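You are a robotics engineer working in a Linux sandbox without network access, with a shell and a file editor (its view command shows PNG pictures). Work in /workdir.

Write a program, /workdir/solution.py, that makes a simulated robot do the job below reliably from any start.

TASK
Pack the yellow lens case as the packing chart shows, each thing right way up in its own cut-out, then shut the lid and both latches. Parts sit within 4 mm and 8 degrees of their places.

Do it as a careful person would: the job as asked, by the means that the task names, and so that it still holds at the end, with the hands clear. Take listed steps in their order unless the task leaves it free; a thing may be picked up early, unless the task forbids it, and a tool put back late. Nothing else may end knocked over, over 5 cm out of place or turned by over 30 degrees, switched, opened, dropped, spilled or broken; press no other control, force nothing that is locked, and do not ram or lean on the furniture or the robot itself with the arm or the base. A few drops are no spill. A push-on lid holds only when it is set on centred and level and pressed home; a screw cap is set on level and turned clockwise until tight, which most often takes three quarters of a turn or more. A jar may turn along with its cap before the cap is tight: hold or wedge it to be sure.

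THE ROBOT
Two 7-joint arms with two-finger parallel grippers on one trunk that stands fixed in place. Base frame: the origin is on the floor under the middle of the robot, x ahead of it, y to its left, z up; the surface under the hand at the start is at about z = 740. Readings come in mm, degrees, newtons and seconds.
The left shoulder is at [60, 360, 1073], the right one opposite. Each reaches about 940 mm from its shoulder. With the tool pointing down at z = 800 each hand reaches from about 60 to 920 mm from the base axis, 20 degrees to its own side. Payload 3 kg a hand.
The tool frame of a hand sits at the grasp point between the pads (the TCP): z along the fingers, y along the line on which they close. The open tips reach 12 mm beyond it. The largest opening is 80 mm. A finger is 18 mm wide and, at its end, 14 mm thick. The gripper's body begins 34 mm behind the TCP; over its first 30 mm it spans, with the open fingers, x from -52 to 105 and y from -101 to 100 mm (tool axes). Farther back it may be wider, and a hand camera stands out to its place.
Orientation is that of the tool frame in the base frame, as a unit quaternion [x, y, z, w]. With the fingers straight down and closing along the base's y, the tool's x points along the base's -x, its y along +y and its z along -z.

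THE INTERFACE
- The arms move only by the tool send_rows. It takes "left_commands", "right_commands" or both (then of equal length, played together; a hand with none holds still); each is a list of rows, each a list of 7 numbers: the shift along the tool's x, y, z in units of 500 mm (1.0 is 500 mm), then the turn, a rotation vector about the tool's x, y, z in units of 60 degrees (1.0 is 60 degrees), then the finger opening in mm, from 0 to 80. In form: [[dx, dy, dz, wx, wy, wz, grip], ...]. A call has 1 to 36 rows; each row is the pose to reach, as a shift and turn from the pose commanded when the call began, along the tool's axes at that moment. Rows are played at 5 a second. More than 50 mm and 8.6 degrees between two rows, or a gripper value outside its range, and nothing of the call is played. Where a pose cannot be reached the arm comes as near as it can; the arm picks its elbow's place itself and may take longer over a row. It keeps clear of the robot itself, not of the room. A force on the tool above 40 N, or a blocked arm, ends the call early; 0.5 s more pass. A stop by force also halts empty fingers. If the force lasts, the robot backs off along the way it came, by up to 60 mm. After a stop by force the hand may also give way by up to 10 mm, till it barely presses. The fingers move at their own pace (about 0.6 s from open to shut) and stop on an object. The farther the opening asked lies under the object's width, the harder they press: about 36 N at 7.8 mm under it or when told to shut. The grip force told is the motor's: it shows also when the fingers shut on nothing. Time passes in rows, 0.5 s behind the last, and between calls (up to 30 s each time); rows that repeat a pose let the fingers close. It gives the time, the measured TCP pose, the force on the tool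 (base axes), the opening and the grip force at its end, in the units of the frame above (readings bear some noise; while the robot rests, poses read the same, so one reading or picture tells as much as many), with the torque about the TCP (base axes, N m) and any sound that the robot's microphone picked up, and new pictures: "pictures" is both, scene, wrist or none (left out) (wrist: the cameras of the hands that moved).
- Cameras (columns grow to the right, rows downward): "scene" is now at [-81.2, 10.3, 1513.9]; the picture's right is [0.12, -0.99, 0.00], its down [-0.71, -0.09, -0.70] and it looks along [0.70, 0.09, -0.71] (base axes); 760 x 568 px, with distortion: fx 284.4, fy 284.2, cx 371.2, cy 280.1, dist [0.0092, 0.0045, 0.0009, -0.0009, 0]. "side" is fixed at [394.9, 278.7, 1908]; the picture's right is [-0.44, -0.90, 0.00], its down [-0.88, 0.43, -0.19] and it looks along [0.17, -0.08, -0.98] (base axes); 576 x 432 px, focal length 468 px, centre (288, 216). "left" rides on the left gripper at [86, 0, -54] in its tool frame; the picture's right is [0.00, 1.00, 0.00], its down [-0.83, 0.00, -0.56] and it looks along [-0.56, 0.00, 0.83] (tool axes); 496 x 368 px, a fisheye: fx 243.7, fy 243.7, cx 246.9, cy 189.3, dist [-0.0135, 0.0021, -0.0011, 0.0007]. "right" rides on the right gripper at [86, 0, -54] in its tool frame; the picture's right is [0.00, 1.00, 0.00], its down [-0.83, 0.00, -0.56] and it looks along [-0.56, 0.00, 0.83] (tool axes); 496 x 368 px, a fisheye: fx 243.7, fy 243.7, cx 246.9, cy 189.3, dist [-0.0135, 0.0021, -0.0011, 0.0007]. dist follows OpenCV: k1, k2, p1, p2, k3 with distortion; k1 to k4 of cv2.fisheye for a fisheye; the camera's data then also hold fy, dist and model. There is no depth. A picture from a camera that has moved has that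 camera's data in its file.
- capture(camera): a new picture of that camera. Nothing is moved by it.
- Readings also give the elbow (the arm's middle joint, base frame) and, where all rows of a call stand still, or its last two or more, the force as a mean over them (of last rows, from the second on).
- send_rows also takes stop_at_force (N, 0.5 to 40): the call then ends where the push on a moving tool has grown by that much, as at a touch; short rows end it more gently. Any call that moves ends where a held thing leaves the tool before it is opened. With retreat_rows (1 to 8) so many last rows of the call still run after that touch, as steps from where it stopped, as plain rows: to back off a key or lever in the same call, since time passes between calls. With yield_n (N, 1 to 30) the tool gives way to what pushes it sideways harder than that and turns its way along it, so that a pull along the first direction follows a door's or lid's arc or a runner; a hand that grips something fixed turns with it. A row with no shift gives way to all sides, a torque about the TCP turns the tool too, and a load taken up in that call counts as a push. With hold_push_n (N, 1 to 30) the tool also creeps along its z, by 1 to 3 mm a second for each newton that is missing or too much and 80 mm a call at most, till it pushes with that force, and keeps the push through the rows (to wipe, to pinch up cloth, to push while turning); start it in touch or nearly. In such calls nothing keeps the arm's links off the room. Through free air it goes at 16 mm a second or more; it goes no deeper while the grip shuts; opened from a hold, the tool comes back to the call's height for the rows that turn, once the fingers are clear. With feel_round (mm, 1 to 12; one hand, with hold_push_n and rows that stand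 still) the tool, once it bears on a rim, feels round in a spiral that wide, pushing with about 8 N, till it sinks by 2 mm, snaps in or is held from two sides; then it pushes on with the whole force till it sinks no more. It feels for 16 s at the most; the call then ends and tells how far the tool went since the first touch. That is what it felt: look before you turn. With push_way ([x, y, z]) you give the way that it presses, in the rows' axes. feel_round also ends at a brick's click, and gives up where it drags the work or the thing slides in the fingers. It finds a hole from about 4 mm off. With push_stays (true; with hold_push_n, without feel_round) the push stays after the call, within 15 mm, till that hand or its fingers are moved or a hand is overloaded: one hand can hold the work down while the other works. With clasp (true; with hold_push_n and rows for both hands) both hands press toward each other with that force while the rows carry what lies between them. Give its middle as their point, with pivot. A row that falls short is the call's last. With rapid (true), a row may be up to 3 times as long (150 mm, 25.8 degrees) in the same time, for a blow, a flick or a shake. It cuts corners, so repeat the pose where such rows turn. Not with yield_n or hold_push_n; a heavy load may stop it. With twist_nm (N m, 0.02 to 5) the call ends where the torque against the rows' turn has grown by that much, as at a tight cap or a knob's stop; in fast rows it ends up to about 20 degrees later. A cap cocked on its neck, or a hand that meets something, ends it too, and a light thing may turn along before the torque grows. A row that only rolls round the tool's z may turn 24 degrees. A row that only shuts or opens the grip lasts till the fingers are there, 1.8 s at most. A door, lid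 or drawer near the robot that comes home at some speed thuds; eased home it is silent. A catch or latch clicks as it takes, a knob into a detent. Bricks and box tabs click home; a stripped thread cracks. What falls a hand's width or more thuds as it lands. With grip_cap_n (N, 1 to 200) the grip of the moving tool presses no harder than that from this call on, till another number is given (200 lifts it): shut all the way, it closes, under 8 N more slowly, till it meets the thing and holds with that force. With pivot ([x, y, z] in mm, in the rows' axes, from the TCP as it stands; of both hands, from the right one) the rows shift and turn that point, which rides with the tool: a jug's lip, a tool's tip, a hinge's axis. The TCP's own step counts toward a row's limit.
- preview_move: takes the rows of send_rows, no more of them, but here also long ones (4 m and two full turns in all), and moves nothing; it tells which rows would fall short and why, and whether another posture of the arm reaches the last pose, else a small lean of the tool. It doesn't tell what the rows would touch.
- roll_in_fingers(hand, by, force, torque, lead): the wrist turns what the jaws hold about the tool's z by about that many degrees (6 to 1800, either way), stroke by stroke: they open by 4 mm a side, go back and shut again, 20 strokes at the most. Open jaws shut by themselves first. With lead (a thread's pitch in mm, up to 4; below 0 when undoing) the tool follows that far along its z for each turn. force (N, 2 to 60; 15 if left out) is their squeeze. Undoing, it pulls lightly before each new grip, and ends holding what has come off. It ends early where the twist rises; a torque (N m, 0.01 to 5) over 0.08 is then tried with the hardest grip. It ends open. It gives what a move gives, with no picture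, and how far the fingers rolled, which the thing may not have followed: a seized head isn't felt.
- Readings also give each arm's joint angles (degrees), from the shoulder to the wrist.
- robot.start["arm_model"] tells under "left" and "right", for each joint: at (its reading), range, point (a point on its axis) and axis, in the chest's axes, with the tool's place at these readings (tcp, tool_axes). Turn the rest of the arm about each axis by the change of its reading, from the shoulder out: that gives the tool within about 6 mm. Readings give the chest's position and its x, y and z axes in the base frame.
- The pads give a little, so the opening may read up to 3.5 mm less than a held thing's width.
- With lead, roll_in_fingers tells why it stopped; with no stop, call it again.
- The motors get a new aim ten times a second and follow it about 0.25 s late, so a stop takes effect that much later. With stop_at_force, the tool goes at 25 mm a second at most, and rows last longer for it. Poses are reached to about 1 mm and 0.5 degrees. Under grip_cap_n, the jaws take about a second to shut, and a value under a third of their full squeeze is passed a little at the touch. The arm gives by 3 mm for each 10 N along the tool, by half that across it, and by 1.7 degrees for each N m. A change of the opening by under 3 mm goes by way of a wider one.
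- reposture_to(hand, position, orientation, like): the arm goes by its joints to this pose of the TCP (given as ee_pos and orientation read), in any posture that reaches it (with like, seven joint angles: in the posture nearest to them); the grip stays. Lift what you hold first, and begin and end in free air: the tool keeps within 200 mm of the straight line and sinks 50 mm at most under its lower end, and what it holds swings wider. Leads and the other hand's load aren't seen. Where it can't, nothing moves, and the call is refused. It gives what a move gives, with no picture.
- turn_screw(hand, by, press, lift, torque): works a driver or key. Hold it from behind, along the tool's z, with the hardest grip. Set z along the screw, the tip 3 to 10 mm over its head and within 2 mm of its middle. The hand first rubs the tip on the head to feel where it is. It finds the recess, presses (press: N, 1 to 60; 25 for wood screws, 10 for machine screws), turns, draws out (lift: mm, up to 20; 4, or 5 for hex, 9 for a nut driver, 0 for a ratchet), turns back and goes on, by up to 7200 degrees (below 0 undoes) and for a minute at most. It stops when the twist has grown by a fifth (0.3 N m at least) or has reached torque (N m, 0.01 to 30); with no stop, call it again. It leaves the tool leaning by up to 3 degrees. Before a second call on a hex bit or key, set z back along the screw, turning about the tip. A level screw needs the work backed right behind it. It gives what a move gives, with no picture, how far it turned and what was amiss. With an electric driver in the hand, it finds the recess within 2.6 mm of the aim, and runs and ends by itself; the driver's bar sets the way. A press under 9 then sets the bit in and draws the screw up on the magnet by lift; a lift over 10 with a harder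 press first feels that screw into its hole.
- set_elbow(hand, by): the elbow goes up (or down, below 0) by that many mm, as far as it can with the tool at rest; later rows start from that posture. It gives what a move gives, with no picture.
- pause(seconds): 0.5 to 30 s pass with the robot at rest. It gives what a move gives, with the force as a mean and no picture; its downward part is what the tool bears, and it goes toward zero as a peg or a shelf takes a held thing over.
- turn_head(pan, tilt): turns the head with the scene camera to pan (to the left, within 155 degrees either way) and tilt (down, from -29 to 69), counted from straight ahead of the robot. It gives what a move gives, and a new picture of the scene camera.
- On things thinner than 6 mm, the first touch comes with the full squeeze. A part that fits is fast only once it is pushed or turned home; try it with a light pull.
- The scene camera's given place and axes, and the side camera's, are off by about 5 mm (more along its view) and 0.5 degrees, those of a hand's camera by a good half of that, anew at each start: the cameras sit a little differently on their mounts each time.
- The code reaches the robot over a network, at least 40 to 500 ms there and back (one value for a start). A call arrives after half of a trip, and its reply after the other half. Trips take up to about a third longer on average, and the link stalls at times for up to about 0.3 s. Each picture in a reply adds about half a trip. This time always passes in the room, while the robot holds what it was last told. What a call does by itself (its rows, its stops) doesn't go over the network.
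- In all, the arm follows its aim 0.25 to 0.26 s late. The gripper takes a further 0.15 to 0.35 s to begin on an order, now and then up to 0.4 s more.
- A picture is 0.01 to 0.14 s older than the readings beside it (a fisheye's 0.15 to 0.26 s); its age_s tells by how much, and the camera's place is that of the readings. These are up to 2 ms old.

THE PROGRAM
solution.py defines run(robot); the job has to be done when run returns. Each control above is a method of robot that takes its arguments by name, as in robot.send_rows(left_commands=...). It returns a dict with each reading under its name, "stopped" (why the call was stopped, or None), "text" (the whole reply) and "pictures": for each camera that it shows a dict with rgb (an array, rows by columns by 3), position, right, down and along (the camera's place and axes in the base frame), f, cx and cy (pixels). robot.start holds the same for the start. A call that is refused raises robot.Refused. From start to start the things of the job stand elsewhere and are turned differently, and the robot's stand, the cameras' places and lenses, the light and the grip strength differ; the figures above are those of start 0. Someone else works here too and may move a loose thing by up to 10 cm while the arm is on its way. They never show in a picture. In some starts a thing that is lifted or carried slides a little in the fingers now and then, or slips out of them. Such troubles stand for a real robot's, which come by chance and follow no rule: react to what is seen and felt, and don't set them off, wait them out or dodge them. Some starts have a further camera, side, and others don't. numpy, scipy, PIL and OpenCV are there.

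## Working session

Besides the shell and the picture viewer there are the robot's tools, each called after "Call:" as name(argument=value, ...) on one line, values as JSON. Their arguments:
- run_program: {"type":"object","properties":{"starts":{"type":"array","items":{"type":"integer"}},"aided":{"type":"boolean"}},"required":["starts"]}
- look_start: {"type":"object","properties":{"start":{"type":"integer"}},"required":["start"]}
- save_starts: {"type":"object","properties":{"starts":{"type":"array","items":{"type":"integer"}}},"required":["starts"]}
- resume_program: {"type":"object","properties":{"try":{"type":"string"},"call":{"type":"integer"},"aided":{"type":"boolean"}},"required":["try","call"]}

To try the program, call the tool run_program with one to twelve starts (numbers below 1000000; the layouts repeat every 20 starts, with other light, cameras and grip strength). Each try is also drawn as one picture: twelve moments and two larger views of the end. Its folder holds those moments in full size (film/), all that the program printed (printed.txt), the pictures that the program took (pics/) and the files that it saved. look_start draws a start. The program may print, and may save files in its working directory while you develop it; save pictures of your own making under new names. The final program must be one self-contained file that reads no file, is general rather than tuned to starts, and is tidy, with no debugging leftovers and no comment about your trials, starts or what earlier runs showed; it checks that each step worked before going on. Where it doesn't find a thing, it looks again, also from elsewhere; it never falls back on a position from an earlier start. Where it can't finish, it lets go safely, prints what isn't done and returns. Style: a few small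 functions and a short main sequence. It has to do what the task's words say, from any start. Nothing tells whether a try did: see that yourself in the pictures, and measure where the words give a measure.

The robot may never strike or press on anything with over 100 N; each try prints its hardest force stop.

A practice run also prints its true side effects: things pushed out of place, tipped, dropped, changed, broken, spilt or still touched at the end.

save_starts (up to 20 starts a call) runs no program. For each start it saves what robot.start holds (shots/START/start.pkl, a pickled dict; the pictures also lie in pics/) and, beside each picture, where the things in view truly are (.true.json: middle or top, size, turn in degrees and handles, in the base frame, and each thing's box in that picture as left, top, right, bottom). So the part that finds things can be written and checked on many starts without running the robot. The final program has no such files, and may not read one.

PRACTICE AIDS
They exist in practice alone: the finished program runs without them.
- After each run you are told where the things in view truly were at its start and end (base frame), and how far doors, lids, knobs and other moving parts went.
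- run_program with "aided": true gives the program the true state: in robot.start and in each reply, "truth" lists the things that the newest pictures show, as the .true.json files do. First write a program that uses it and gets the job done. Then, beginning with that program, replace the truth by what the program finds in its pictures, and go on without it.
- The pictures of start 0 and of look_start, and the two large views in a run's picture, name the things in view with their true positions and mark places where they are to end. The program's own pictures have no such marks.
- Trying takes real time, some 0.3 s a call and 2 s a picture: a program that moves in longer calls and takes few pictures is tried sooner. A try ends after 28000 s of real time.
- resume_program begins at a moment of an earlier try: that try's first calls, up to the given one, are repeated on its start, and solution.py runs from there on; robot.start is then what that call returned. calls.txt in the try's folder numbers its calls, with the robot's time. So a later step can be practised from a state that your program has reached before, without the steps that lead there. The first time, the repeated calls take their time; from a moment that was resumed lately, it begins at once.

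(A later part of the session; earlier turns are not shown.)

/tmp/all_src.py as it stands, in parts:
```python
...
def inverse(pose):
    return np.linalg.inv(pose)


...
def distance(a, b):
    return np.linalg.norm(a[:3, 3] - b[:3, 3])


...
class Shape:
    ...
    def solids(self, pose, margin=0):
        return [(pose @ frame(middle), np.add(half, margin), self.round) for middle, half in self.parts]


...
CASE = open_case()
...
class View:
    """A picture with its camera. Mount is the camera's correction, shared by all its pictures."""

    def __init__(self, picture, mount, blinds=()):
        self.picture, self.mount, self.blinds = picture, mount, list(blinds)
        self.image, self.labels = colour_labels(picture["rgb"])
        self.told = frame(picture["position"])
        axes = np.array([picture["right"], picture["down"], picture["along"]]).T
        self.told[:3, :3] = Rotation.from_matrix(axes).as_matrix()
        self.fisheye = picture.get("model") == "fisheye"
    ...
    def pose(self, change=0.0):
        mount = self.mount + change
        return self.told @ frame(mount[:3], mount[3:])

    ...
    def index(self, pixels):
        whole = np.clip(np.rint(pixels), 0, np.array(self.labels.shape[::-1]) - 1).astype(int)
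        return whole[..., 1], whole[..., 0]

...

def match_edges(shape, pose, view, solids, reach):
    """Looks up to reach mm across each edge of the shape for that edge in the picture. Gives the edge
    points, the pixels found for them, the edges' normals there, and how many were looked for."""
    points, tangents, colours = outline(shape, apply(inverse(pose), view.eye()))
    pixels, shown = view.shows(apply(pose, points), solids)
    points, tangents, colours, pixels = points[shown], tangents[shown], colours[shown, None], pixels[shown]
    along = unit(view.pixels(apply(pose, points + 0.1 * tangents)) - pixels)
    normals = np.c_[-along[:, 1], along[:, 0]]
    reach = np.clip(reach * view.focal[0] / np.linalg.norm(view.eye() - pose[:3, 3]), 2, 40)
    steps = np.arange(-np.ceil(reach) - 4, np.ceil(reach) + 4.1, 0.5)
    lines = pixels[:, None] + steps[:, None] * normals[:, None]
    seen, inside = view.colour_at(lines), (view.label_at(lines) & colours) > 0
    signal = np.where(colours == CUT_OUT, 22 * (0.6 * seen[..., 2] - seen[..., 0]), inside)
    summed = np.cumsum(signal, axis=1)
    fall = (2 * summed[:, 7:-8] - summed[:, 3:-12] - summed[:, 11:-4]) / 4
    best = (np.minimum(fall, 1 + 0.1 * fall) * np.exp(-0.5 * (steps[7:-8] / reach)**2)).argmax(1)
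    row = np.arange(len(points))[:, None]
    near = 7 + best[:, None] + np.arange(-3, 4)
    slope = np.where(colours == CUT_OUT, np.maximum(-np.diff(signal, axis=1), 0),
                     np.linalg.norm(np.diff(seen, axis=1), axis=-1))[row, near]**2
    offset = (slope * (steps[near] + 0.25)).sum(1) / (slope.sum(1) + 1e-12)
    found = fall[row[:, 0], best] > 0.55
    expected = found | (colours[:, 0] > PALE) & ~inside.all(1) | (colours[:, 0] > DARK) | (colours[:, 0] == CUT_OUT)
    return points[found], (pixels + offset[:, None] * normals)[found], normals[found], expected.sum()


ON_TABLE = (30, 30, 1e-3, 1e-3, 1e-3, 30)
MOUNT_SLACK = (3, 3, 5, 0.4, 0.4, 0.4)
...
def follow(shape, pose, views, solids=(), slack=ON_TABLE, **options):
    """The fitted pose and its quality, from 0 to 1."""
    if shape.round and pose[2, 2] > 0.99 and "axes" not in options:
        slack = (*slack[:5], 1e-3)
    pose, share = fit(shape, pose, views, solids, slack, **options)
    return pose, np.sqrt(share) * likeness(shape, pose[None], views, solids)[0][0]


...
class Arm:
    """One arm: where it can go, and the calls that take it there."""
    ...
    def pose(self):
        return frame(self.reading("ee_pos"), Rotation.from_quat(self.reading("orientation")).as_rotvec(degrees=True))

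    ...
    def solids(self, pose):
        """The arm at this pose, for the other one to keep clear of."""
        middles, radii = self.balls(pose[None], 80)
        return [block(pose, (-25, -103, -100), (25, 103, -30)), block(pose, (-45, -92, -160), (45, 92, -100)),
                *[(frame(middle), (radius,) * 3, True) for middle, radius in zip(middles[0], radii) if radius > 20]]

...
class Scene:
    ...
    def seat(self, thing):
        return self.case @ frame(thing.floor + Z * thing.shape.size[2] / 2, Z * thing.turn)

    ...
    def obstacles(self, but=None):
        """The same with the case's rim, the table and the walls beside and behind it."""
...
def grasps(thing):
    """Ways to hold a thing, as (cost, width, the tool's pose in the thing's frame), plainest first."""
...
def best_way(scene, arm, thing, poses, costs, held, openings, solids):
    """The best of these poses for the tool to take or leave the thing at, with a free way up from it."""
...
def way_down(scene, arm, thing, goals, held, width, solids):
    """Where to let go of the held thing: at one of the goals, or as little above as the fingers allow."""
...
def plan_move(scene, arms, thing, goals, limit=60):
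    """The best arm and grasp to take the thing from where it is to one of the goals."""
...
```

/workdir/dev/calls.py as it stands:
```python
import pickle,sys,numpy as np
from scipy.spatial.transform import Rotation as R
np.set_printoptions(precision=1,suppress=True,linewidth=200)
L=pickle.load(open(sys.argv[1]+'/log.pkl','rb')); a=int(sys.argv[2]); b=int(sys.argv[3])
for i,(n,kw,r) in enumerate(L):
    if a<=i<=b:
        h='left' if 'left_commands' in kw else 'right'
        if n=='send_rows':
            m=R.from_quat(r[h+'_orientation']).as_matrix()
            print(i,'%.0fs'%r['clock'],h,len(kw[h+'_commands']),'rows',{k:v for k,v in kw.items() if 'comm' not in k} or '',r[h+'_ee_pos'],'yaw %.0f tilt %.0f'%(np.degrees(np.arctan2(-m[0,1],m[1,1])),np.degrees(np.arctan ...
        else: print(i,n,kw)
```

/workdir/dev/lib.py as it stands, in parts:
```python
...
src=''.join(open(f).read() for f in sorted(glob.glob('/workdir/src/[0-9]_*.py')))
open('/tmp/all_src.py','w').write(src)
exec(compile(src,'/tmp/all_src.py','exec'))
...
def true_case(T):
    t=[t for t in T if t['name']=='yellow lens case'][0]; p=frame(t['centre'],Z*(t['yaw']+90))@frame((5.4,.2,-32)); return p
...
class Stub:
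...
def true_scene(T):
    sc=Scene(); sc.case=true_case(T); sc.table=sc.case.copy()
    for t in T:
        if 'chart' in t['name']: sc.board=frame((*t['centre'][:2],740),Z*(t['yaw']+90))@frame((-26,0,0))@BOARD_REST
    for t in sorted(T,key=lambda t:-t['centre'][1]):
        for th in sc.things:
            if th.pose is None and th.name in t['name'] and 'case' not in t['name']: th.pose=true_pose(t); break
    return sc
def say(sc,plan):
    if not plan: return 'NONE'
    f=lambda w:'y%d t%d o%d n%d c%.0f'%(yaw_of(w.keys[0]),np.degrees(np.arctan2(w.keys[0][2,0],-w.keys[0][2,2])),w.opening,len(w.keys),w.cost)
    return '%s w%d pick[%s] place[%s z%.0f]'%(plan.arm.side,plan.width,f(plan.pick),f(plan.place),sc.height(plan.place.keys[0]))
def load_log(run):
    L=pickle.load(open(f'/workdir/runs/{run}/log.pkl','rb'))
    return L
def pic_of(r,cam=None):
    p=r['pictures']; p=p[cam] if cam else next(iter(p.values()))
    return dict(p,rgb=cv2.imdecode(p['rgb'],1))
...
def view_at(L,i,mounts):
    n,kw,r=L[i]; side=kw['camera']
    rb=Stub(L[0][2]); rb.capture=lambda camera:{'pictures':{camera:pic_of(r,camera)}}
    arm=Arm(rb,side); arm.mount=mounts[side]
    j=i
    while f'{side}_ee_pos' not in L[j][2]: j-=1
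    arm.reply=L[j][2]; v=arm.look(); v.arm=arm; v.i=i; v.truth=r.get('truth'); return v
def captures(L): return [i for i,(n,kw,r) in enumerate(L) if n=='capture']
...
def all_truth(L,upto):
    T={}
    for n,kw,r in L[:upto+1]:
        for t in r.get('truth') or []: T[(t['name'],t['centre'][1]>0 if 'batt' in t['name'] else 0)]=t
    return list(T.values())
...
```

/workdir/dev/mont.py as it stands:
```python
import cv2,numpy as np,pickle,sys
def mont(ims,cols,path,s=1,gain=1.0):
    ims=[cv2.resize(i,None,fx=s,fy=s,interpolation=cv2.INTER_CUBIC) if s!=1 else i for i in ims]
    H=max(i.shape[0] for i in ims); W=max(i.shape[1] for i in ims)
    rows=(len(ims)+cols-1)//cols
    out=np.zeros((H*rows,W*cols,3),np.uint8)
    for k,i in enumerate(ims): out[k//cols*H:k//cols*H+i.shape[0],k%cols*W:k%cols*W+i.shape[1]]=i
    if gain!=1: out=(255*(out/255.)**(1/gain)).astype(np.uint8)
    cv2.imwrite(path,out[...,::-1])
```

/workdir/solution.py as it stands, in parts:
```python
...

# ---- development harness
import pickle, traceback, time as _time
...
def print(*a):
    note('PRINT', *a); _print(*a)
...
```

Call:
run_program(starts=[26,21,19,32], aided=true)

```text
start 26: the program ran to its end; ended at 432 s after 244 calls; force stops 0; side effects: none; picture: runs/011_start26/film.png
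truly, at the start (base frame, mm): wide lens middle [642.0, -220.0, 770.0], turned -17.0 degrees; portrait lens middle [574.0, 366.0, 778.0], turned -156.0 degrees; fisheye lens middle [431.0, 239.0, 765.0], turned 82.0 degrees; air blower middle [619.0, -355.0, 783.0], turned 177.0 degrees; flash unit middle [509.0, -234.0, 777.0], turned 20.0 degrees; orange battery middle [686.0, -435.0, 767.0], turned -97.0 degrees; orange battery middle [738.0, 465.0, 767.0], turned 119.0 degrees; filter wallet middle [617.0, 291.0, 769.0], turned 136.0 degrees; card holder middle [497.0, -315.0, 763.0], turned 53.0 degrees; lens brush middle [531.0, 262.0, 751.0], turned -56.0 degrees; lens case lid middle [713.0, 48.0, 898.0], turned to 100.0 degrees (shut 0.0, open 100.0); left lens case latch middle [431.0, 133.0, 776.0], turned to 70.0 degrees (shut 0.0, open 70.0); yellow lens case middle [557.0, 48.0, 772.0], turned -90.0 degrees; right lens case latch middle [431.0, -37.0, 776.0], turned to 70.0 degrees (shut 0.0, open 70.0)
truly, at the end (base frame, mm): wide lens middle [610.0, 143.0, 800.0], turned -32.0 degrees; portrait lens middle [608.0, 66.0, 794.0], turned -137.0 degrees; fisheye lens middle [609.0, -1.0, 801.0], turned -113.0 degrees; air blower middle [608.0, -58.0, 793.0], turned -173.0 degrees; flash unit middle [509.0, -234.0, 777.0], turned 20.0 degrees; orange battery middle [686.0, -435.0, 767.0], turned -97.0 degrees; orange battery middle [738.0, 465.0, 767.0], turned 119.0 degrees; filter wallet middle [549.0, -33.0, 797.0], turned 90.0 degrees; card holder middle [500.0, -39.0, 801.0], turned 90.0 degrees; lens brush middle [531.0, 262.0, 751.0], turned -56.0 degrees; left lens case latch middle [431.0, 133.0, 776.0], turned to 70.0 degrees (shut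 0.0, open 70.0); right lens case latch middle [431.0, -37.0, 776.0], turned to 70.0 degrees (shut 0.0, open 70.0)
truly, parts that move: lens case lid turns from 0 (shut) to 100 (open) degrees: 100 at the start, 100 to 100 on the way, 100 at the end; left lens case latch turns from 0 (shut) to 70 (open) degrees: 70 at the start, 70 to 70 on the way, 70 at the end; right lens case latch turns from 0 (shut) to 70 (open) degrees: 70 at the start, 70 to 70 on the way, 70 at the end
Trying again: not found: filter wallet.
Trying again: not found: filter wallet.
Not done: not found: filter wallet.

start 21: the program ran to its end; ended at 534 s after 223 calls; force stops 0; side effects: none; picture: runs/011_start21/film.png
truly, at the start (base frame, mm): wide lens middle [592.0, -267.0, 770.0], turned -110.0 degrees; portrait lens middle [718.0, 237.0, 778.0], turned 50.0 degrees; fisheye lens middle [501.0, 174.0, 765.0], turned 68.0 degrees; air blower middle [552.0, -370.0, 783.0], turned -106.0 degrees; flash unit middle [724.0, -276.0, 777.0], turned 63.0 degrees; orange battery middle [426.0, -220.0, 767.0], turned -12.0 degrees; orange battery middle [577.0, 197.0, 767.0], turned -2.0 degrees; filter wallet middle [433.0, 238.0, 769.0], turned -173.0 degrees; card holder middle [470.0, -347.0, 763.0], turned 76.0 degrees; lens brush middle [398.0, 88.0, 751.0], turned -38.0 degrees; lens case lid middle [713.0, -52.0, 898.0], turned to 100.0 degrees (shut 0.0, open 100.0); left lens case latch middle [431.0, 33.0, 776.0], turned to 70.0 degrees (shut 0.0, open 70.0); right lens case latch middle [431.0, -137.0, 776.0], turned to 70.0 degrees (shut 0.0, open 70.0); yellow lens case middle [557.0, -52.0, 772.0], turned -90.0 degrees; packing chart middle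 [917.0, 259.0, 873.0], turned -86.0 degrees
truly, at the end (base frame, mm): wide lens middle [608.0, 42.0, 800.0], turned -115.0 degrees; portrait lens middle [609.0, -34.0, 794.0], turned 82.0 degrees; fisheye lens middle [609.0, -101.0, 801.0], turned 98.0 degrees; air blower middle [609.0, -157.0, 793.0], turned -95.0 degrees; flash unit middle [522.0, 41.0, 795.0], turned 90.0 degrees; orange battery middle [426.0, -220.0, 767.0], turned -12.0 degrees; orange battery middle [544.0, -17.0, 799.0], turned 90.0 degrees; filter wallet middle [550.0, -131.0, 797.0], turned 90.0 degrees; card holder middle [501.0, -138.0, 801.0], turned 90.0 degrees; lens brush middle [492.0, -47.0, 801.0], turned 90.0 degrees; right lens case latch middle [431.0, -137.0, 776.0], turned to 70.0 degrees (shut 0.0, open 70.0); left lens case latch middle [431.0, 33.0, 776.0], turned to 70.0 degrees (shut 0.0, open 70.0)
truly, parts that move: lens case lid turns from 0 (shut) to 100 (open) degrees: 100 at the start, 100 to 100 on the way, 100 at the end; left lens case latch turns from 0 (shut) to 70 (open) degrees: 70 at the start, 70 to 70 on the way, 70 at the end; right lens case latch turns from 0 (shut) to 70 (open) degrees: 70 at the start, 70 to 70 on the way, 70 at the end
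Trying again: the hand touched something on its way to the wide lens.
Trying again: out of reach.
Not done: out of reach.

start 19: the program ran to its end; ended at 396 s after 229 calls; force stops 0; side effects: none; picture: runs/011_start19/film.png
truly, at the start (base frame, mm): wide lens middle [630.0, -196.0, 770.0], turned -140.0 degrees; portrait lens middle [719.0, 540.0, 778.0], turned 18.0 degrees; fisheye lens middle [619.0, 270.0, 765.0], turned 23.0 degrees; air blower middle [686.0, -427.0, 783.0], turned -17.0 degrees; flash unit middle [462.0, 49.0, 777.0], turned 106.0 degrees; orange battery middle [552.0, -193.0, 767.0], turned -9.0 degrees; orange battery middle [435.0, 263.0, 767.0], turned -91.0 degrees; filter wallet middle [540.0, 488.0, 769.0], turned -65.0 degrees; card holder middle [774.0, -95.0, 763.0], turned 52.0 degrees; lens brush middle [772.0, 149.0, 751.0], turned -30.0 degrees; lens case lid middle [763.0, 48.0, 898.0], turned to 100.0 degrees (shut 0.0, open 100.0); left lens case latch middle [481.0, 133.0, 776.0], turned to 70.0 degrees (shut 0.0, open 70.0); right lens case latch middle [481.0, -37.0, 776.0], turned to 70.0 degrees (shut 0.0, open 70.0); yellow lens case middle [607.0, 48.0, 772.0], turned -90.0 degrees; packing chart middle [959.0, 335.0, 873.0], turned -87.0 degrees
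truly, at the end (base frame, mm): wide lens middle [658.0, 142.0, 800.0], turned -162.0 degrees; portrait lens middle [659.0, 66.0, 794.0], turned 58.0 degrees; fisheye lens middle [659.0, -1.0, 801.0], turned 41.0 degrees; air blower middle [658.0, -57.0, 793.0], turned -2.0 degrees; flash unit middle [462.0, 49.0, 777.0], turned 106.0 degrees; orange battery middle [552.0, -193.0, 767.0], turned -9.0 degrees; orange battery middle [435.0, 263.0, 767.0], turned -91.0 degrees; filter wallet middle [598.0, -33.0, 797.0], turned -90.0 degrees; card holder middle [774.0, -95.0, 763.0], turned 52.0 degrees; lens brush middle [772.0, 149.0, 751.0], turned -30.0 degrees; right lens case latch middle [481.0, -37.0, 776.0], turned to 70.0 degrees (shut 0.0, open 70.0); left lens case latch middle [481.0, 133.0, 776.0], turned to 70.0 degrees (shut 0.0, open 70.0)
truly, parts that move: lens case lid turns from 0 (shut) to 100 (open) degrees: 100 at the start, 100 to 100 on the way, 100 at the end; left lens case latch turns from 0 (shut) to 70 (open) degrees: 70 at the start, 70 to 70 on the way, 70 at the end; right lens case latch turns from 0 (shut) to 70 (open) degrees: 70 at the start, 70 to 70 on the way, 70 at the end
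Trying again: not found: filter wallet.
Trying again: not found: filter wallet.
Not done: not found: filter wallet.

start 32: the program ran to its end; ended at 449 s after 222 calls; force stops 0; side effects: none; picture: runs/011_start32/film.png
truly, at the start (base frame, mm): wide lens middle [552.0, -169.0, 770.0], turned 163.0 degrees; portrait lens middle [583.0, 376.0, 778.0], turned -148.0 degrees; fisheye lens middle [364.0, 298.0, 765.0], turned 91.0 degrees; air blower middle [491.0, -301.0, 783.0], turned 164.0 degrees; flash unit middle [300.0, 76.0, 777.0], turned 55.0 degrees; orange battery middle [305.0, -26.0, 767.0], turned -17.0 degrees; orange battery middle [603.0, 506.0, 767.0], turned -69.0 degrees; filter wallet middle [332.0, 358.0, 769.0], turned -155.0 degrees; card holder middle [467.0, -99.0, 763.0], turned 0.0 degrees; lens brush middle [410.0, 465.0, 751.0], turned -149.0 degrees; packing chart middle [755.0, 390.0, 873.0], turned -89.0 degrees; lens case lid middle [613.0, 98.0, 898.0], turned to 100.0 degrees (shut 0.0, open 100.0); right lens case latch middle [331.0, 13.0, 776.0], turned to 70.0 degrees (shut 0.0, open 70.0); yellow lens case middle [457.0, 98.0, 772.0], turned -90.0 degrees; left lens case latch middle [331.0, 183.0, 776.0], turned to 70.0 degrees (shut 0.0, open 70.0)
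truly, at the end (base frame, mm): wide lens middle [508.0, 192.0, 800.0], turned 137.0 degrees; portrait lens middle [509.0, 116.0, 794.0], turned -122.0 degrees; fisheye lens middle [510.0, 49.0, 801.0], turned 119.0 degrees; air blower middle [510.0, -7.0, 793.0], turned 169.0 degrees; flash unit middle [424.0, 191.0, 795.0], turned 90.0 degrees; orange battery middle [305.0, -26.0, 767.0], turned -17.0 degrees; orange battery middle [443.0, 132.0, 799.0], turned -90.0 degrees; filter wallet middle [450.0, 17.0, 797.0], turned 90.0 degrees; card holder middle [402.0, 11.0, 801.0], turned 90.0 degrees; lens brush middle [394.0, 104.0, 801.0], turned 90.0 degrees; packing chart middle [755.0, 390.0, 873.0], turned -89.0 degrees
truly, parts that move: lens case lid turns from 0 (shut) to 100 (open) degrees: 100 at the start, 100 to 100 on the way, 100 at the end; right lens case latch turns from 0 (shut) to 70 (open) degrees: 70 at the start, 70 to 70 on the way, 70 at the end; left lens case latch turns from 0 (shut) to 70 (open) degrees: 70 at the start, 70 to 70 on the way, 70 at the end
Trying again: out of reach.
Trying again: out of reach.
Not done: out of reach.
```

```bash
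cd /workdir; for s in 26 21 19 32; do echo "== $s"; grep -vE " (find|follow|case|width) " runs/011_start$s/notes.txt | awk '{$2="";print}' | sed -E 's/ +/ /g; s/\[ /[/g; s/ \]/]/g' | grep -E "felt|seated|STOP|PRINT|heard|cpu|grasp" | cut -c1-120 | tr '\n' ';' ; echo; done
```

```text
== 26
#42 grasp air blower 0.88 [0.3 0.8 0.] [-0.3 -1.3 0.7];#54 seated air blower 0.76 [0.6 -0.9 -0.9] [0.1 -0.1 -0.];#61 grasp fisheye lens 0.54 [-1.4 -1. 0.] [0.5 -0.1 -0.2];#73 seated fisheye lens 0.73 [-0.8 -0.4 2.1] [-0. 1.2 0.];#78 grasp portrait lens 0.54 [2.4 -1. 0.] [0.5 0.1 -0.];#88 felt 15.21 [2.7 -0.3] stopped in row 2 (left hand): it sank and bears again, or is held from two sides; the commande;#91 seated portrait lens 0.77 [-0.5 -0.4 1.6] [-0.5 0.2 0.];#99 grasp wide lens 0.51 [0.6 0.3 0.] [-0.6 1.1 -0.3];#111 felt 30.03 [2.7 1.3] stopped in row 2 (right hand): it sank and bears again, or is held from two sides; the command;#114 seated wide lens 0.72 [0.4 -0. 0.6] [-0.4 1.6 0.];#120 grasp card holder 0.92 [-0. 0.4 0.] [0.6 -0.1 -1.2];#134 seated card holder 0.93 [-0.5 -0.8 1.] [-0.1 0.2 -0.1];#141 grasp filter wallet 0.89 [1.9 -0. 0.] [-1. 0.5 0.1];#155 seated filter wallet 0.92 [-0.2 1. 3.6] [-0.3 0.1 0.3];#199 PRINT Trying again: not found: filter wallet.;#242 PRINT Trying again: not found: filter wallet.;#242 PRINT Not done: not found: filter wallet.;#244 cpu 42.97;
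== 21
#43 grasp air blower 0.90 [-0.1 0. 0.] [0.2 0.2 0.5];#53 seated air blower 0.78 [0.5 -0.6 1.3] [0.1 -0.1 -0.];#60 grasp fisheye lens 0.69 [0.6 -0.5 0.] [-0.3 0.2 0.2];#71 seated fisheye lens 0.77 [-1.5 -0.1 1.9] [-0.4 0.6 0.];#78 grasp portrait lens 0.60 [0.6 -0.9 0.] [-0.9 -0. 0.2];#90 felt 15.71 [1.6 -1.2] head pan, tilt: [-8.9, 54.5];#93 seated portrait lens 0.76 [-0.1 -1.1 0.8] [0. -0. -0.];#101 PRINT Trying again: the hand touched something on its way to the wide lens.;#108 grasp wide lens 0.55 [0.6 -0.8 0.] [-0.3 0.1 0.4];#121 seated wide lens 0.69 [-0.8 -0.4 0.5] [0.1 1.7 -0.];#127 grasp lens brush 0.74 [0.1 -0.5 0.] [0.1 0.8 -0.4];#138 seated lens brush 0.77 [-0.3 -1.4 2.4] [-0.1 0.6 0.2];#143 grasp card holder 0.94 [-0.3 0.4 0.] [0. 0.4 -0.3];#154 seated card holder 0.91 [0.1 -0.9 2.4] [0.1 0.3 0.1];#160 grasp filter wallet 0.94 [0.3 -1. 0.] [-0.4 0.6 0.7];#172 seated filter wallet 0.90 [0.3 1.1 2.] [-0.4 0.3 0.4];#179 grasp battery 0.72 [-0. -0. 0.] [-0.1 -0. -0.7];#187 felt 32.38 [-1.7 0.4] stopped in row 2 (left hand): it sank and bears again, or is held from two sides; the command;#190 seated battery 0.84 [-1.4 0.3 5.] [-0.2 -0.5 0.2];#207 grasp flash unit 0.89 [0.1 0.6 0.] [0.2 0.1 0.];#217 felt 16.51 [-0.2 3.6] stopped in row 2 (right hand): it sank and bears again, or is held from two sides; the comman;#220 seated flash unit 0.90 [-0.1 0.9 -0.] [-0.1 -0.2 -0.];#220 PRINT Trying again: out of reach.;#220 PRINT Not done: out of reach.;#223 cpu 77.60;
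== 19
#46 grasp air blower 0.90 [0.4 0.7 -0.] [-0.1 -0.3 -0.4];#59 seated air blower 0.76 [0.4 -0. 0.4] [0. 0. 0.];#66 grasp fisheye lens 0.71 [-0.3 0.3 0.] [0.1 -0.3 -0.2];#77 seated fisheye lens 0.70 [-1.2 -0.3 2.2] [-0. 0.8 0.];#85 grasp portrait lens 0.65 [-0.2 -0.3 0.] [0.2 0.2 0.4];#99 seated portrait lens 0.78 [0.2 -0.4 0.1] [-0. 0.5 0.];#107 grasp wide lens 0.67 [-0.4 0.9 0.] [-0. 0.6 0.6];#120 seated wide lens 0.68 [-1.3 -0.2 0.5] [-0.1 1.1 0.];#127 grasp filter wallet 0.85 [-1.3 -1.1 -0.] [-0.3 -0.2 -0.2];#137 felt 31.03 [0.2 1.9] stopped in row 2 (left hand): it sank and bears again, or is held from two sides; the commande;#140 seated filter wallet 0.92 [-0.1 0.9 4.6] [0. 0.2 -0.3];#184 PRINT Trying again: not found: filter wallet.;#227 PRINT Trying again: not found: filter wallet.;#227 PRINT Not done: not found: filter wallet.;#229 cpu 44.53;
== 32
#43 grasp air blower 0.90 [-0.4 -0.3 -0.] [-0. -0. 0.];#54 seated air blower 0.77 [0.8 -0.4 0.6] [0. 0.1 0.];#61 grasp fisheye lens 0.74 [-0.5 1. -0.] [0.5 0.1 -0.4];#73 seated fisheye lens 0.79 [0. -1. 1.4] [0. 0.9 0.];#80 grasp portrait lens 0.59 [0.1 -0.5 0.] [-0.6 0.3 0.3];#93 seated portrait lens 0.75 [-0.4 -0.2 0.8] [-0. -0.3 -0.];#100 grasp wide lens 0.79 [-0.7 -0.4 0.] [-0.1 0.4 0.3];#113 seated wide lens 0.74 [-1.3 0.1 1.] [0.2 1.1 0.];#120 grasp lens brush 0.73 [0.3 -0.6 -0.] [-0. 0.1 0.5];#131 seated lens brush 0.77 [-0. 0.8 1.8] [0.1 -1. 0.1];#139 grasp card holder 0.92 [-0.1 -0.4 -0.] [0.5 -0.2 -0.8];#149 seated card holder 0.93 [0.3 -0.9 0.8] [0.1 0.2 0.1];#156 grasp filter wallet 0.95 [1.5 1.2 -0.] [0.2 0.3 -0.2];#167 felt 27.89 [-0.1 -1.8] stopped in row 2 (left hand): it sank and bears again, or is held from two sides; the comman;#170 seated filter wallet 0.92 [0.2 -0.1 3.3] [0.1 0.1 0.1];#177 grasp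 battery 0.83 [-0.1 0.2 0.] [-0.9 0. -0.2];#189 seated battery 0.85 [-2.1 -0.3 4.1] [-0.2 -0.4 0.2];#207 grasp flash unit 0.83 [-0.2 -0.7 0.] [0.9 -0.4 0.4];#216 felt 17.21 [0.1 3.1] stopped in row 2 (right hand): it sank and bears again, or is held from two sides; the command;#219 seated flash unit 0.90 [0.9 1.3 -0.8] [0.3 0.4 0.4];#219 PRINT Trying again: out of reach.;#219 PRINT Trying again: out of reach.;#219 PRINT Not done: out of reach.;#222 cpu 83.98;
```

```bash
cd /workdir; cat >> dev/lib.py <<'E'
def replay(run,upto,own=True):
    """runs the try's own program on its log up to a call; gives (globals, job)"""
    import types
    L=load_log(run); src=open(f'/workdir/runs/{run}/solution.py').read().split('# ---- development harness')[0] if own else open('/tmp/all_src.py').read()
    mod=types.ModuleType('sol'); sys.modules['sol']=mod; G=mod.__dict__; exec(compile(src,'sol','exec'),G); G['note']=lambda *a:None
    class Stop(BaseException): pass
    class R(Replay):
        def __getattr__(s,name):
            def call(**kw):
                s.i+=1
                if s.i>upto or s.i>=len(L): raise Stop()
                n,k,r=L[s.i]; assert n==name,(s.i,n,name)
                return dict(r,pictures={c:pic_of(r,c) for c in r.get('pictures') or {}})
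            return call
    jobs=[]; J=G['Job']
    G['Job']=lambda robot:(jobs.append(J(robot)),jobs[-1])[1]
    try: G['run'](R(L))
    except Stop: pass
    return G,jobs[0]
E
python3 dev/calls.py runs/011_start21 94 103 q | cut -c1-230; grep -E "plan|follow" runs/011_start21/notes.txt | cut -c1-150 | tail -22
cat > /tmp/t18.py <<'E'
exec(open('/workdir/dev/lib.py').read())
for run in ('011_start21','011_start32'):
    L=load_log(run); sc=true_scene(all_truth(L,30)); arms=[Arm(Stub(L[0][2]),h) for h in ('left','right')]
    for t in sc.things: t.packed=True
    th=sc.things[8]; th.packed=False; sc.things[9].packed=False
    print(say(sc,plan_move(sc,arms,th,[sc.seat(th)],100)))
    sol=sc.obstacles(th)
    for c,w,g in grasps(th)[:12]:
        for a in arms:
            P=th.pose@th.shape.spins@g
            pk=best_way(sc,a,th,P,0*P[:,0,0],inverse(g),[42,30],sol); pl=way_down(sc,a,th,[sc.seat(th)],inverse(g),w,sol)
            print('%.0f'%c,a.side[0],pk and round(pk.cost),pl and round(pl.cost),end=' | ')
    print()
E
python3 /tmp/t18.py
```

```text
94 reposture_to {'hand': 'left', 'position': [544.1807659574467, 103.4245414351486, 972.153057834621], 'orientation': [-0.0009889883850376566, 0.9999995109508668, 1.5046975624480887e-09, 3.9685957322543256e-08], 'like': [27.919373
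95 reposture_to {'hand': 'left', 'position': [479.9615319148936, 240.1490828702972, 1022.5360357384477], 'orientation': [-0.00047854282669938445, 0.9999998854983748, 7.182773424260729e-10, 1.9203251750343584e-08], 'like': [15.9348
96 reposture_to {'hand': 'left', 'position': [419.756, 368.328340465749, 1069.7700775232852], 'orientation': [0.0, 1.0, 0.0, 6.123233995736766e-17], 'like': [-1.3055353497410593, -33.61476300423095, 0.0, 151.22046178662734, 2.3378
97 reposture_to {'hand': 'right', 'position': [506.59723891481343, -368.7774534888239, 987.2700775511769], 'orientation': [-0.1693495038867408, 0.9855560590515969, -6.095584632242765e-10, 1.1608707230316128e-10], 'like': [-1.14196
98 reposture_to {'hand': 'right', 'position': [593.1504778296269, -265.8832474433968, 904.7700775790687], 'orientation': [-0.3338068593059187, 0.9426414910666294, -1.162189517862315e-09, 4.3527742402095655e-10], 'like': [9.9991345
99 capture {'camera': 'right'}
100 reposture_to {'hand': 'right', 'position': [592.9212964479187, -266.21131454449693, 904.7700778556201], 'orientation': [-0.20791169109072286, 0.9781476006757854, -3.4579060454995883e-09, -6.678133139103947e-09], 'like': [9.969
101 247s right 29 rows {'stop_at_force': 5.0} [593.6, -265.7, 812.2] yaw 24 tilt -0 F [-0.4, -0.1, -0.9] w 78.7 q [ 10.4  24.8  -0.4 128.5   0.2  26.6 -14. ] E [264.2, -325.0, 1325.7] stopped in row 26 (right hand): the force on t
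102 250s right 7 rows  [592.7, -266.9, 904.5] yaw 24 tilt -0 F [0.7, 0.3, -0.8] w 78.7 q [ 10.2  12.8  -0.2 129.    0.1  38.1 -14.1] E [209.1, -336.0, 1363.6] 
103 reposture_to {'hand': 'right', 'position': [592.9212964479187, -266.21131454449693, 904.7700778556201], 'orientation': [-0.20791169109072286, 0.9781476006757854, -3.4579060454995883e-09, -6.678133139103947e-09], 'like': [9.969
#93 228s plan wide lens right w56 pick[y39 t0 o78 n2 c1] place[y15 t0 o62 n2 c3]
#99 239s follow wide lens 0.90 0.28 0.77 [-0.2 -0.3  0. ]
#99 239s follow battery 0.94 0.19 0.88 [-0.  -0.5  0. ]
#99 239s follow flash unit 0.90 0.16 0.81 [-0.7  0.1 -0. ]
#102 250s plan wide lens right w56 pick[y24 t0 o78 n2 c1] place[y15 t0 o62 n2 c3]
#104 251s follow wide lens 0.00 0.28 0.00 [0. 0. 0.]
#104 251s follow flash unit 0.88 0.18 0.74 [ 0.6 -0.3 -0. ]
#106 253s follow wide lens 0.90 0.28 0.76 [-0.1  0.5  0. ]
#106 253s follow flash unit 0.94 0.19 0.77 [-0.3  0.6 -0. ]
#121 285s plan lens brush right w16 pick[y-39 t0 o38 n3 c10] place[y90 t0 o22 n2 c8]
#124 290s follow lens brush 0.85 0.17 0.77 [ 0.4  0.9 -0. ]
#124 290s follow filter wallet 0.90 0.14 0.90 [ 1.1  1.1 -0. ]
#124 290s follow battery 0.96 0.17 0.92 [ 1.4  2.2 -0. ]
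#138 320s plan card holder right w14 pick[y75 t0 o36 n2 c5] place[y90 t0 o20 n2 c3]
#141 324s follow card holder 0.98 0.14 0.94 [ 0.4  0.2 -0. ]
#141 324s follow flash unit 0.89 0.15 0.74 [-0.1  0.1 -0. ]
#154 352s plan filter wallet left w18 pick[y7 t9 o40 n2 c2] place[y-89 t10 o24 n2 c2]
#158 360s follow battery 0.97 0.15 0.90 [-1.4 -1.5  0. ]
#172 390s plan battery left w20 pick[y-91 t0 o42 n2 c2] place[y0 t0 o26 n2 c3]
#177 397s follow battery 0.89 0.15 0.86 [-0.4 -0.5 -0. ]
#203 451s plan flash unit right w34 pick[y60 t0 o56 n2 c2] place[y90 t0 o40 n2 c2]
#205 466s follow flash unit 0.84 0.19 0.89 [-0.3 -0.9 -0. ]
right w20 pick[y78 t10 o42 n2 c2] place[y0 t10 o26 n2 c3 z80]
0 l 1 4 | 0 r None 3 | 2 l 1 4 | 2 r 2 3 | 2 l 2 4 | 2 r 8 5 | 2 l 1 4 | 2 r None 3 | 2 l 1 4 | 2 r 4 3 | 4 l 1 4 | 4 r 2 4 | 4 l None 6 | 4 r 7 9 | 4 l 1 4 | 4 r 2 3 | 4 l 1 4 | 4 r 2 3 | 4 l 2 4 | 4 r 8 5 | 4 l 2 4 | 4 r 8 5 | 4 l 1 4 | 4 r None 3 | 
right w20 pick[y73 t0 o42 n2 c4] place[y0 t0 o26 n2 c4 z80]
0 l 9 4 | 0 r 4 4 | 2 l 7 4 | 2 r 3 4 | 2 l 15 5 | 2 r None 5 | 2 l 10 4 | 2 r 4 4 | 2 l 9 3 | 2 r 4 4 | 4 l 8 4 | 4 r 7 4 | 4 l None None | 4 r None 6 | 4 l 8 4 | 4 r 2 4 | 4 l 7 4 | 4 r 6 4 | 4 l 16 8 | 4 r None 5 | 4 l 14 5 | 4 r None 5 | 4 l 12 4 | 4 r 4 4 | 
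```

```bash
cd /workdir; cat > dev/track.py <<'E'
"""track.py RUN [name]: where things truly moved while not near a hand, and troubles"""
import pickle,sys,numpy as np
L=pickle.load(open('/workdir/runs/'+sys.argv[1]+'/log.pkl','rb')); name=sys.argv[2]; a,b=int(sys.argv[3]),int(sys.argv[4])
last=None
for i,(n,kw,r) in enumerate(L):
    if a<=i<=b:
        T=[(t['centre'],t.get('yaw',t.get('now')),t.get('tilt')) for t in r.get('truth') or [] if name in t['name']]
        h=kw.get('hand') or ('left' if 'left_commands' in kw else 'right')
        print(i,n[:7],r.get('clock'),h,r.get(h+'_ee_pos'),r.get(h+'_grip_width'),T if T!=last else '=',(r.get('stopped') or '')[:80]); last=T
E
python3 dev/track.py 011_start21 wide 96 108
```

```text
96 repostu 235.2 left [420.1, 367.6, 1069.9] 55.8 [([592.0, -267.0, 770.0], -110.0, 0)] 
97 repostu 237.0 right [506.6, -368.4, 987.5] 48.6 = 
98 repostu 238.7 right [593.1, -265.1, 904.6] 48.6 = 
99 capture None right None None = 
100 repostu 240.9 right [593.0, -265.8, 904.8] 48.6 = 
101 send_ro 247.4 right [593.6, -265.7, 812.2] 78.7 [([624.0, -330.0, 770.0], -111.0, 0)] stopped in row 26 (right hand): the force on the tool changed by as much as was 
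102 send_ro 249.7 right [592.7, -266.9, 904.5] 78.7 = 
103 repostu 250.9 right [592.6, -266.9, 904.6] 78.7 = 
104 capture None right None None = 
105 repostu 253.1 right [624.8, -329.6, 905.0] 78.7 = 
106 capture None right None None = 
107 send_ro 260.5 right [624.4, -329.3, 793.2] 78.7 = 
108 capture None right None None = 
```

```bash
cd /workdir; cat > /tmp/t19.py <<'E'
exec(open('/workdir/dev/lib.py').read())
import re
D=[]
for run in ('011_start21','011_start32','011_start19','011_start26'):
    L=load_log(run); m={'left':np.zeros(6),'right':np.zeros(6)}
    vs=[view_at(L,i,m) for i in captures(L)[:6]]; T=[t for v in vs for t in v.truth]
    D.append((L,m,vs,true_case(T),[(int(a),k,n) for a,k,n in re.findall(r'#(\d+) \d+s (seated|held|grasp) ([a-z ]+?) \d',open(f'runs/{run}/notes.txt').read())]))
orig=View.colour_at
for g in (1,1.6,2.2):
    View.colour_at=lambda s,p:orig(s,p)
    src=open('/tmp/all_src.py').read(); f=src[src.index('def match_edges'):src.index('ON_TABLE =')].replace('np.diff(seen, axis=1)',f'np.diff(np.maximum(seen,0)**{g}, axis=1)'); exec(f)
    R={}
    for L,m,vs,case,ev in D:
        for k in m: m[k][:]=0
        follow(CASE,case,vs,slack=(10,10,.2,1e-3,1e-3,5),reaches=(8,4,2,1,1),calibrate=True)
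        for i,k,n in ev:
            v=view_at(L,i,m); sc=true_scene(all_truth(L,i))
            th=min([t for t in sc.things if t.name==n and t.pose is not None],key=lambda t:distance(t.pose,v.arm.pose()))
            p,q=follow(th.shape,th.pose,[v],sc.solids(th) if k!='held' else (),(3,3,6,2,2,3),reaches=(4,2,1))
            R.setdefault((k,n),[]).append((p-th.pose)[2,3])
    for k in ('seated','held','grasp'): print(g,k,' '.join('%s %.1f/%.1f'%(n[:5],np.mean(v),np.std(v)) for (kk,n),v in R.items() if kk==k))
E
python3 /tmp/t19.py
```

```text
1 seated air b 0.8/0.5 fishe 2.3/0.3 portr 1.0/0.6 wide  1.0/0.2 lens  2.3/0.2 card  1.8/0.5 filte 3.6/0.8 batte 5.1/0.1 flash -1.4/0.6
1 held air b 0.6/0.6 fishe 1.1/0.4 portr 1.3/0.6 wide  1.4/0.4 lens  1.4/0.5 card  1.3/0.1 filte 1.3/0.8 batte 2.1/0.1 flash -0.6/0.1
1 grasp air b 0.2/0.4 fishe 0.4/0.5 portr 1.7/0.5 wide  1.5/0.6 lens  -0.3/0.5 card  -0.0/0.6 filte 0.0/1.0 batte 0.9/0.2 flash -0.3/0.6
1.6 seated air b 0.2/0.6 fishe 1.7/0.4 portr 1.6/0.6 wide  0.4/0.3 lens  1.2/0.3 card  0.5/0.4 filte 2.5/0.9 batte 4.0/0.1 flash -1.8/0.4
1.6 held air b 0.2/0.5 fishe 1.0/0.4 portr 1.3/0.6 wide  1.4/0.5 lens  0.9/0.6 card  0.8/0.2 filte 1.0/0.8 batte 1.8/0.0 flash -0.9/0.1
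1.6 grasp air b 0.3/0.4 fishe 0.4/0.4 portr 1.7/0.6 wide  1.5/0.6 lens  -0.4/0.3 card  0.2/0.5 filte 0.3/1.0 batte 1.0/0.2 flash -0.2/0.6
2.2 seated air b -0.1/0.5 fishe 1.5/0.3 portr 2.2/0.6 wide  -0.3/0.4 lens  0.3/0.4 card  -0.5/0.5 filte 1.5/0.8 batte 3.4/0.2 flash -1.8/0.2
2.2 held air b -0.1/0.5 fishe 0.9/0.4 portr 1.4/0.7 wide  1.4/0.4 lens  0.5/0.6 card  0.5/0.2 filte 0.7/0.6 batte 1.4/0.2 flash -1.2/0.0
2.2 grasp air b 0.4/0.4 fishe 0.5/0.4 portr 1.8/0.6 wide  1.5/0.7 lens  -0.3/0.3 card  0.3/0.5 filte 0.5/0.9 batte 1.1/0.2 flash 0.3/0.1
```

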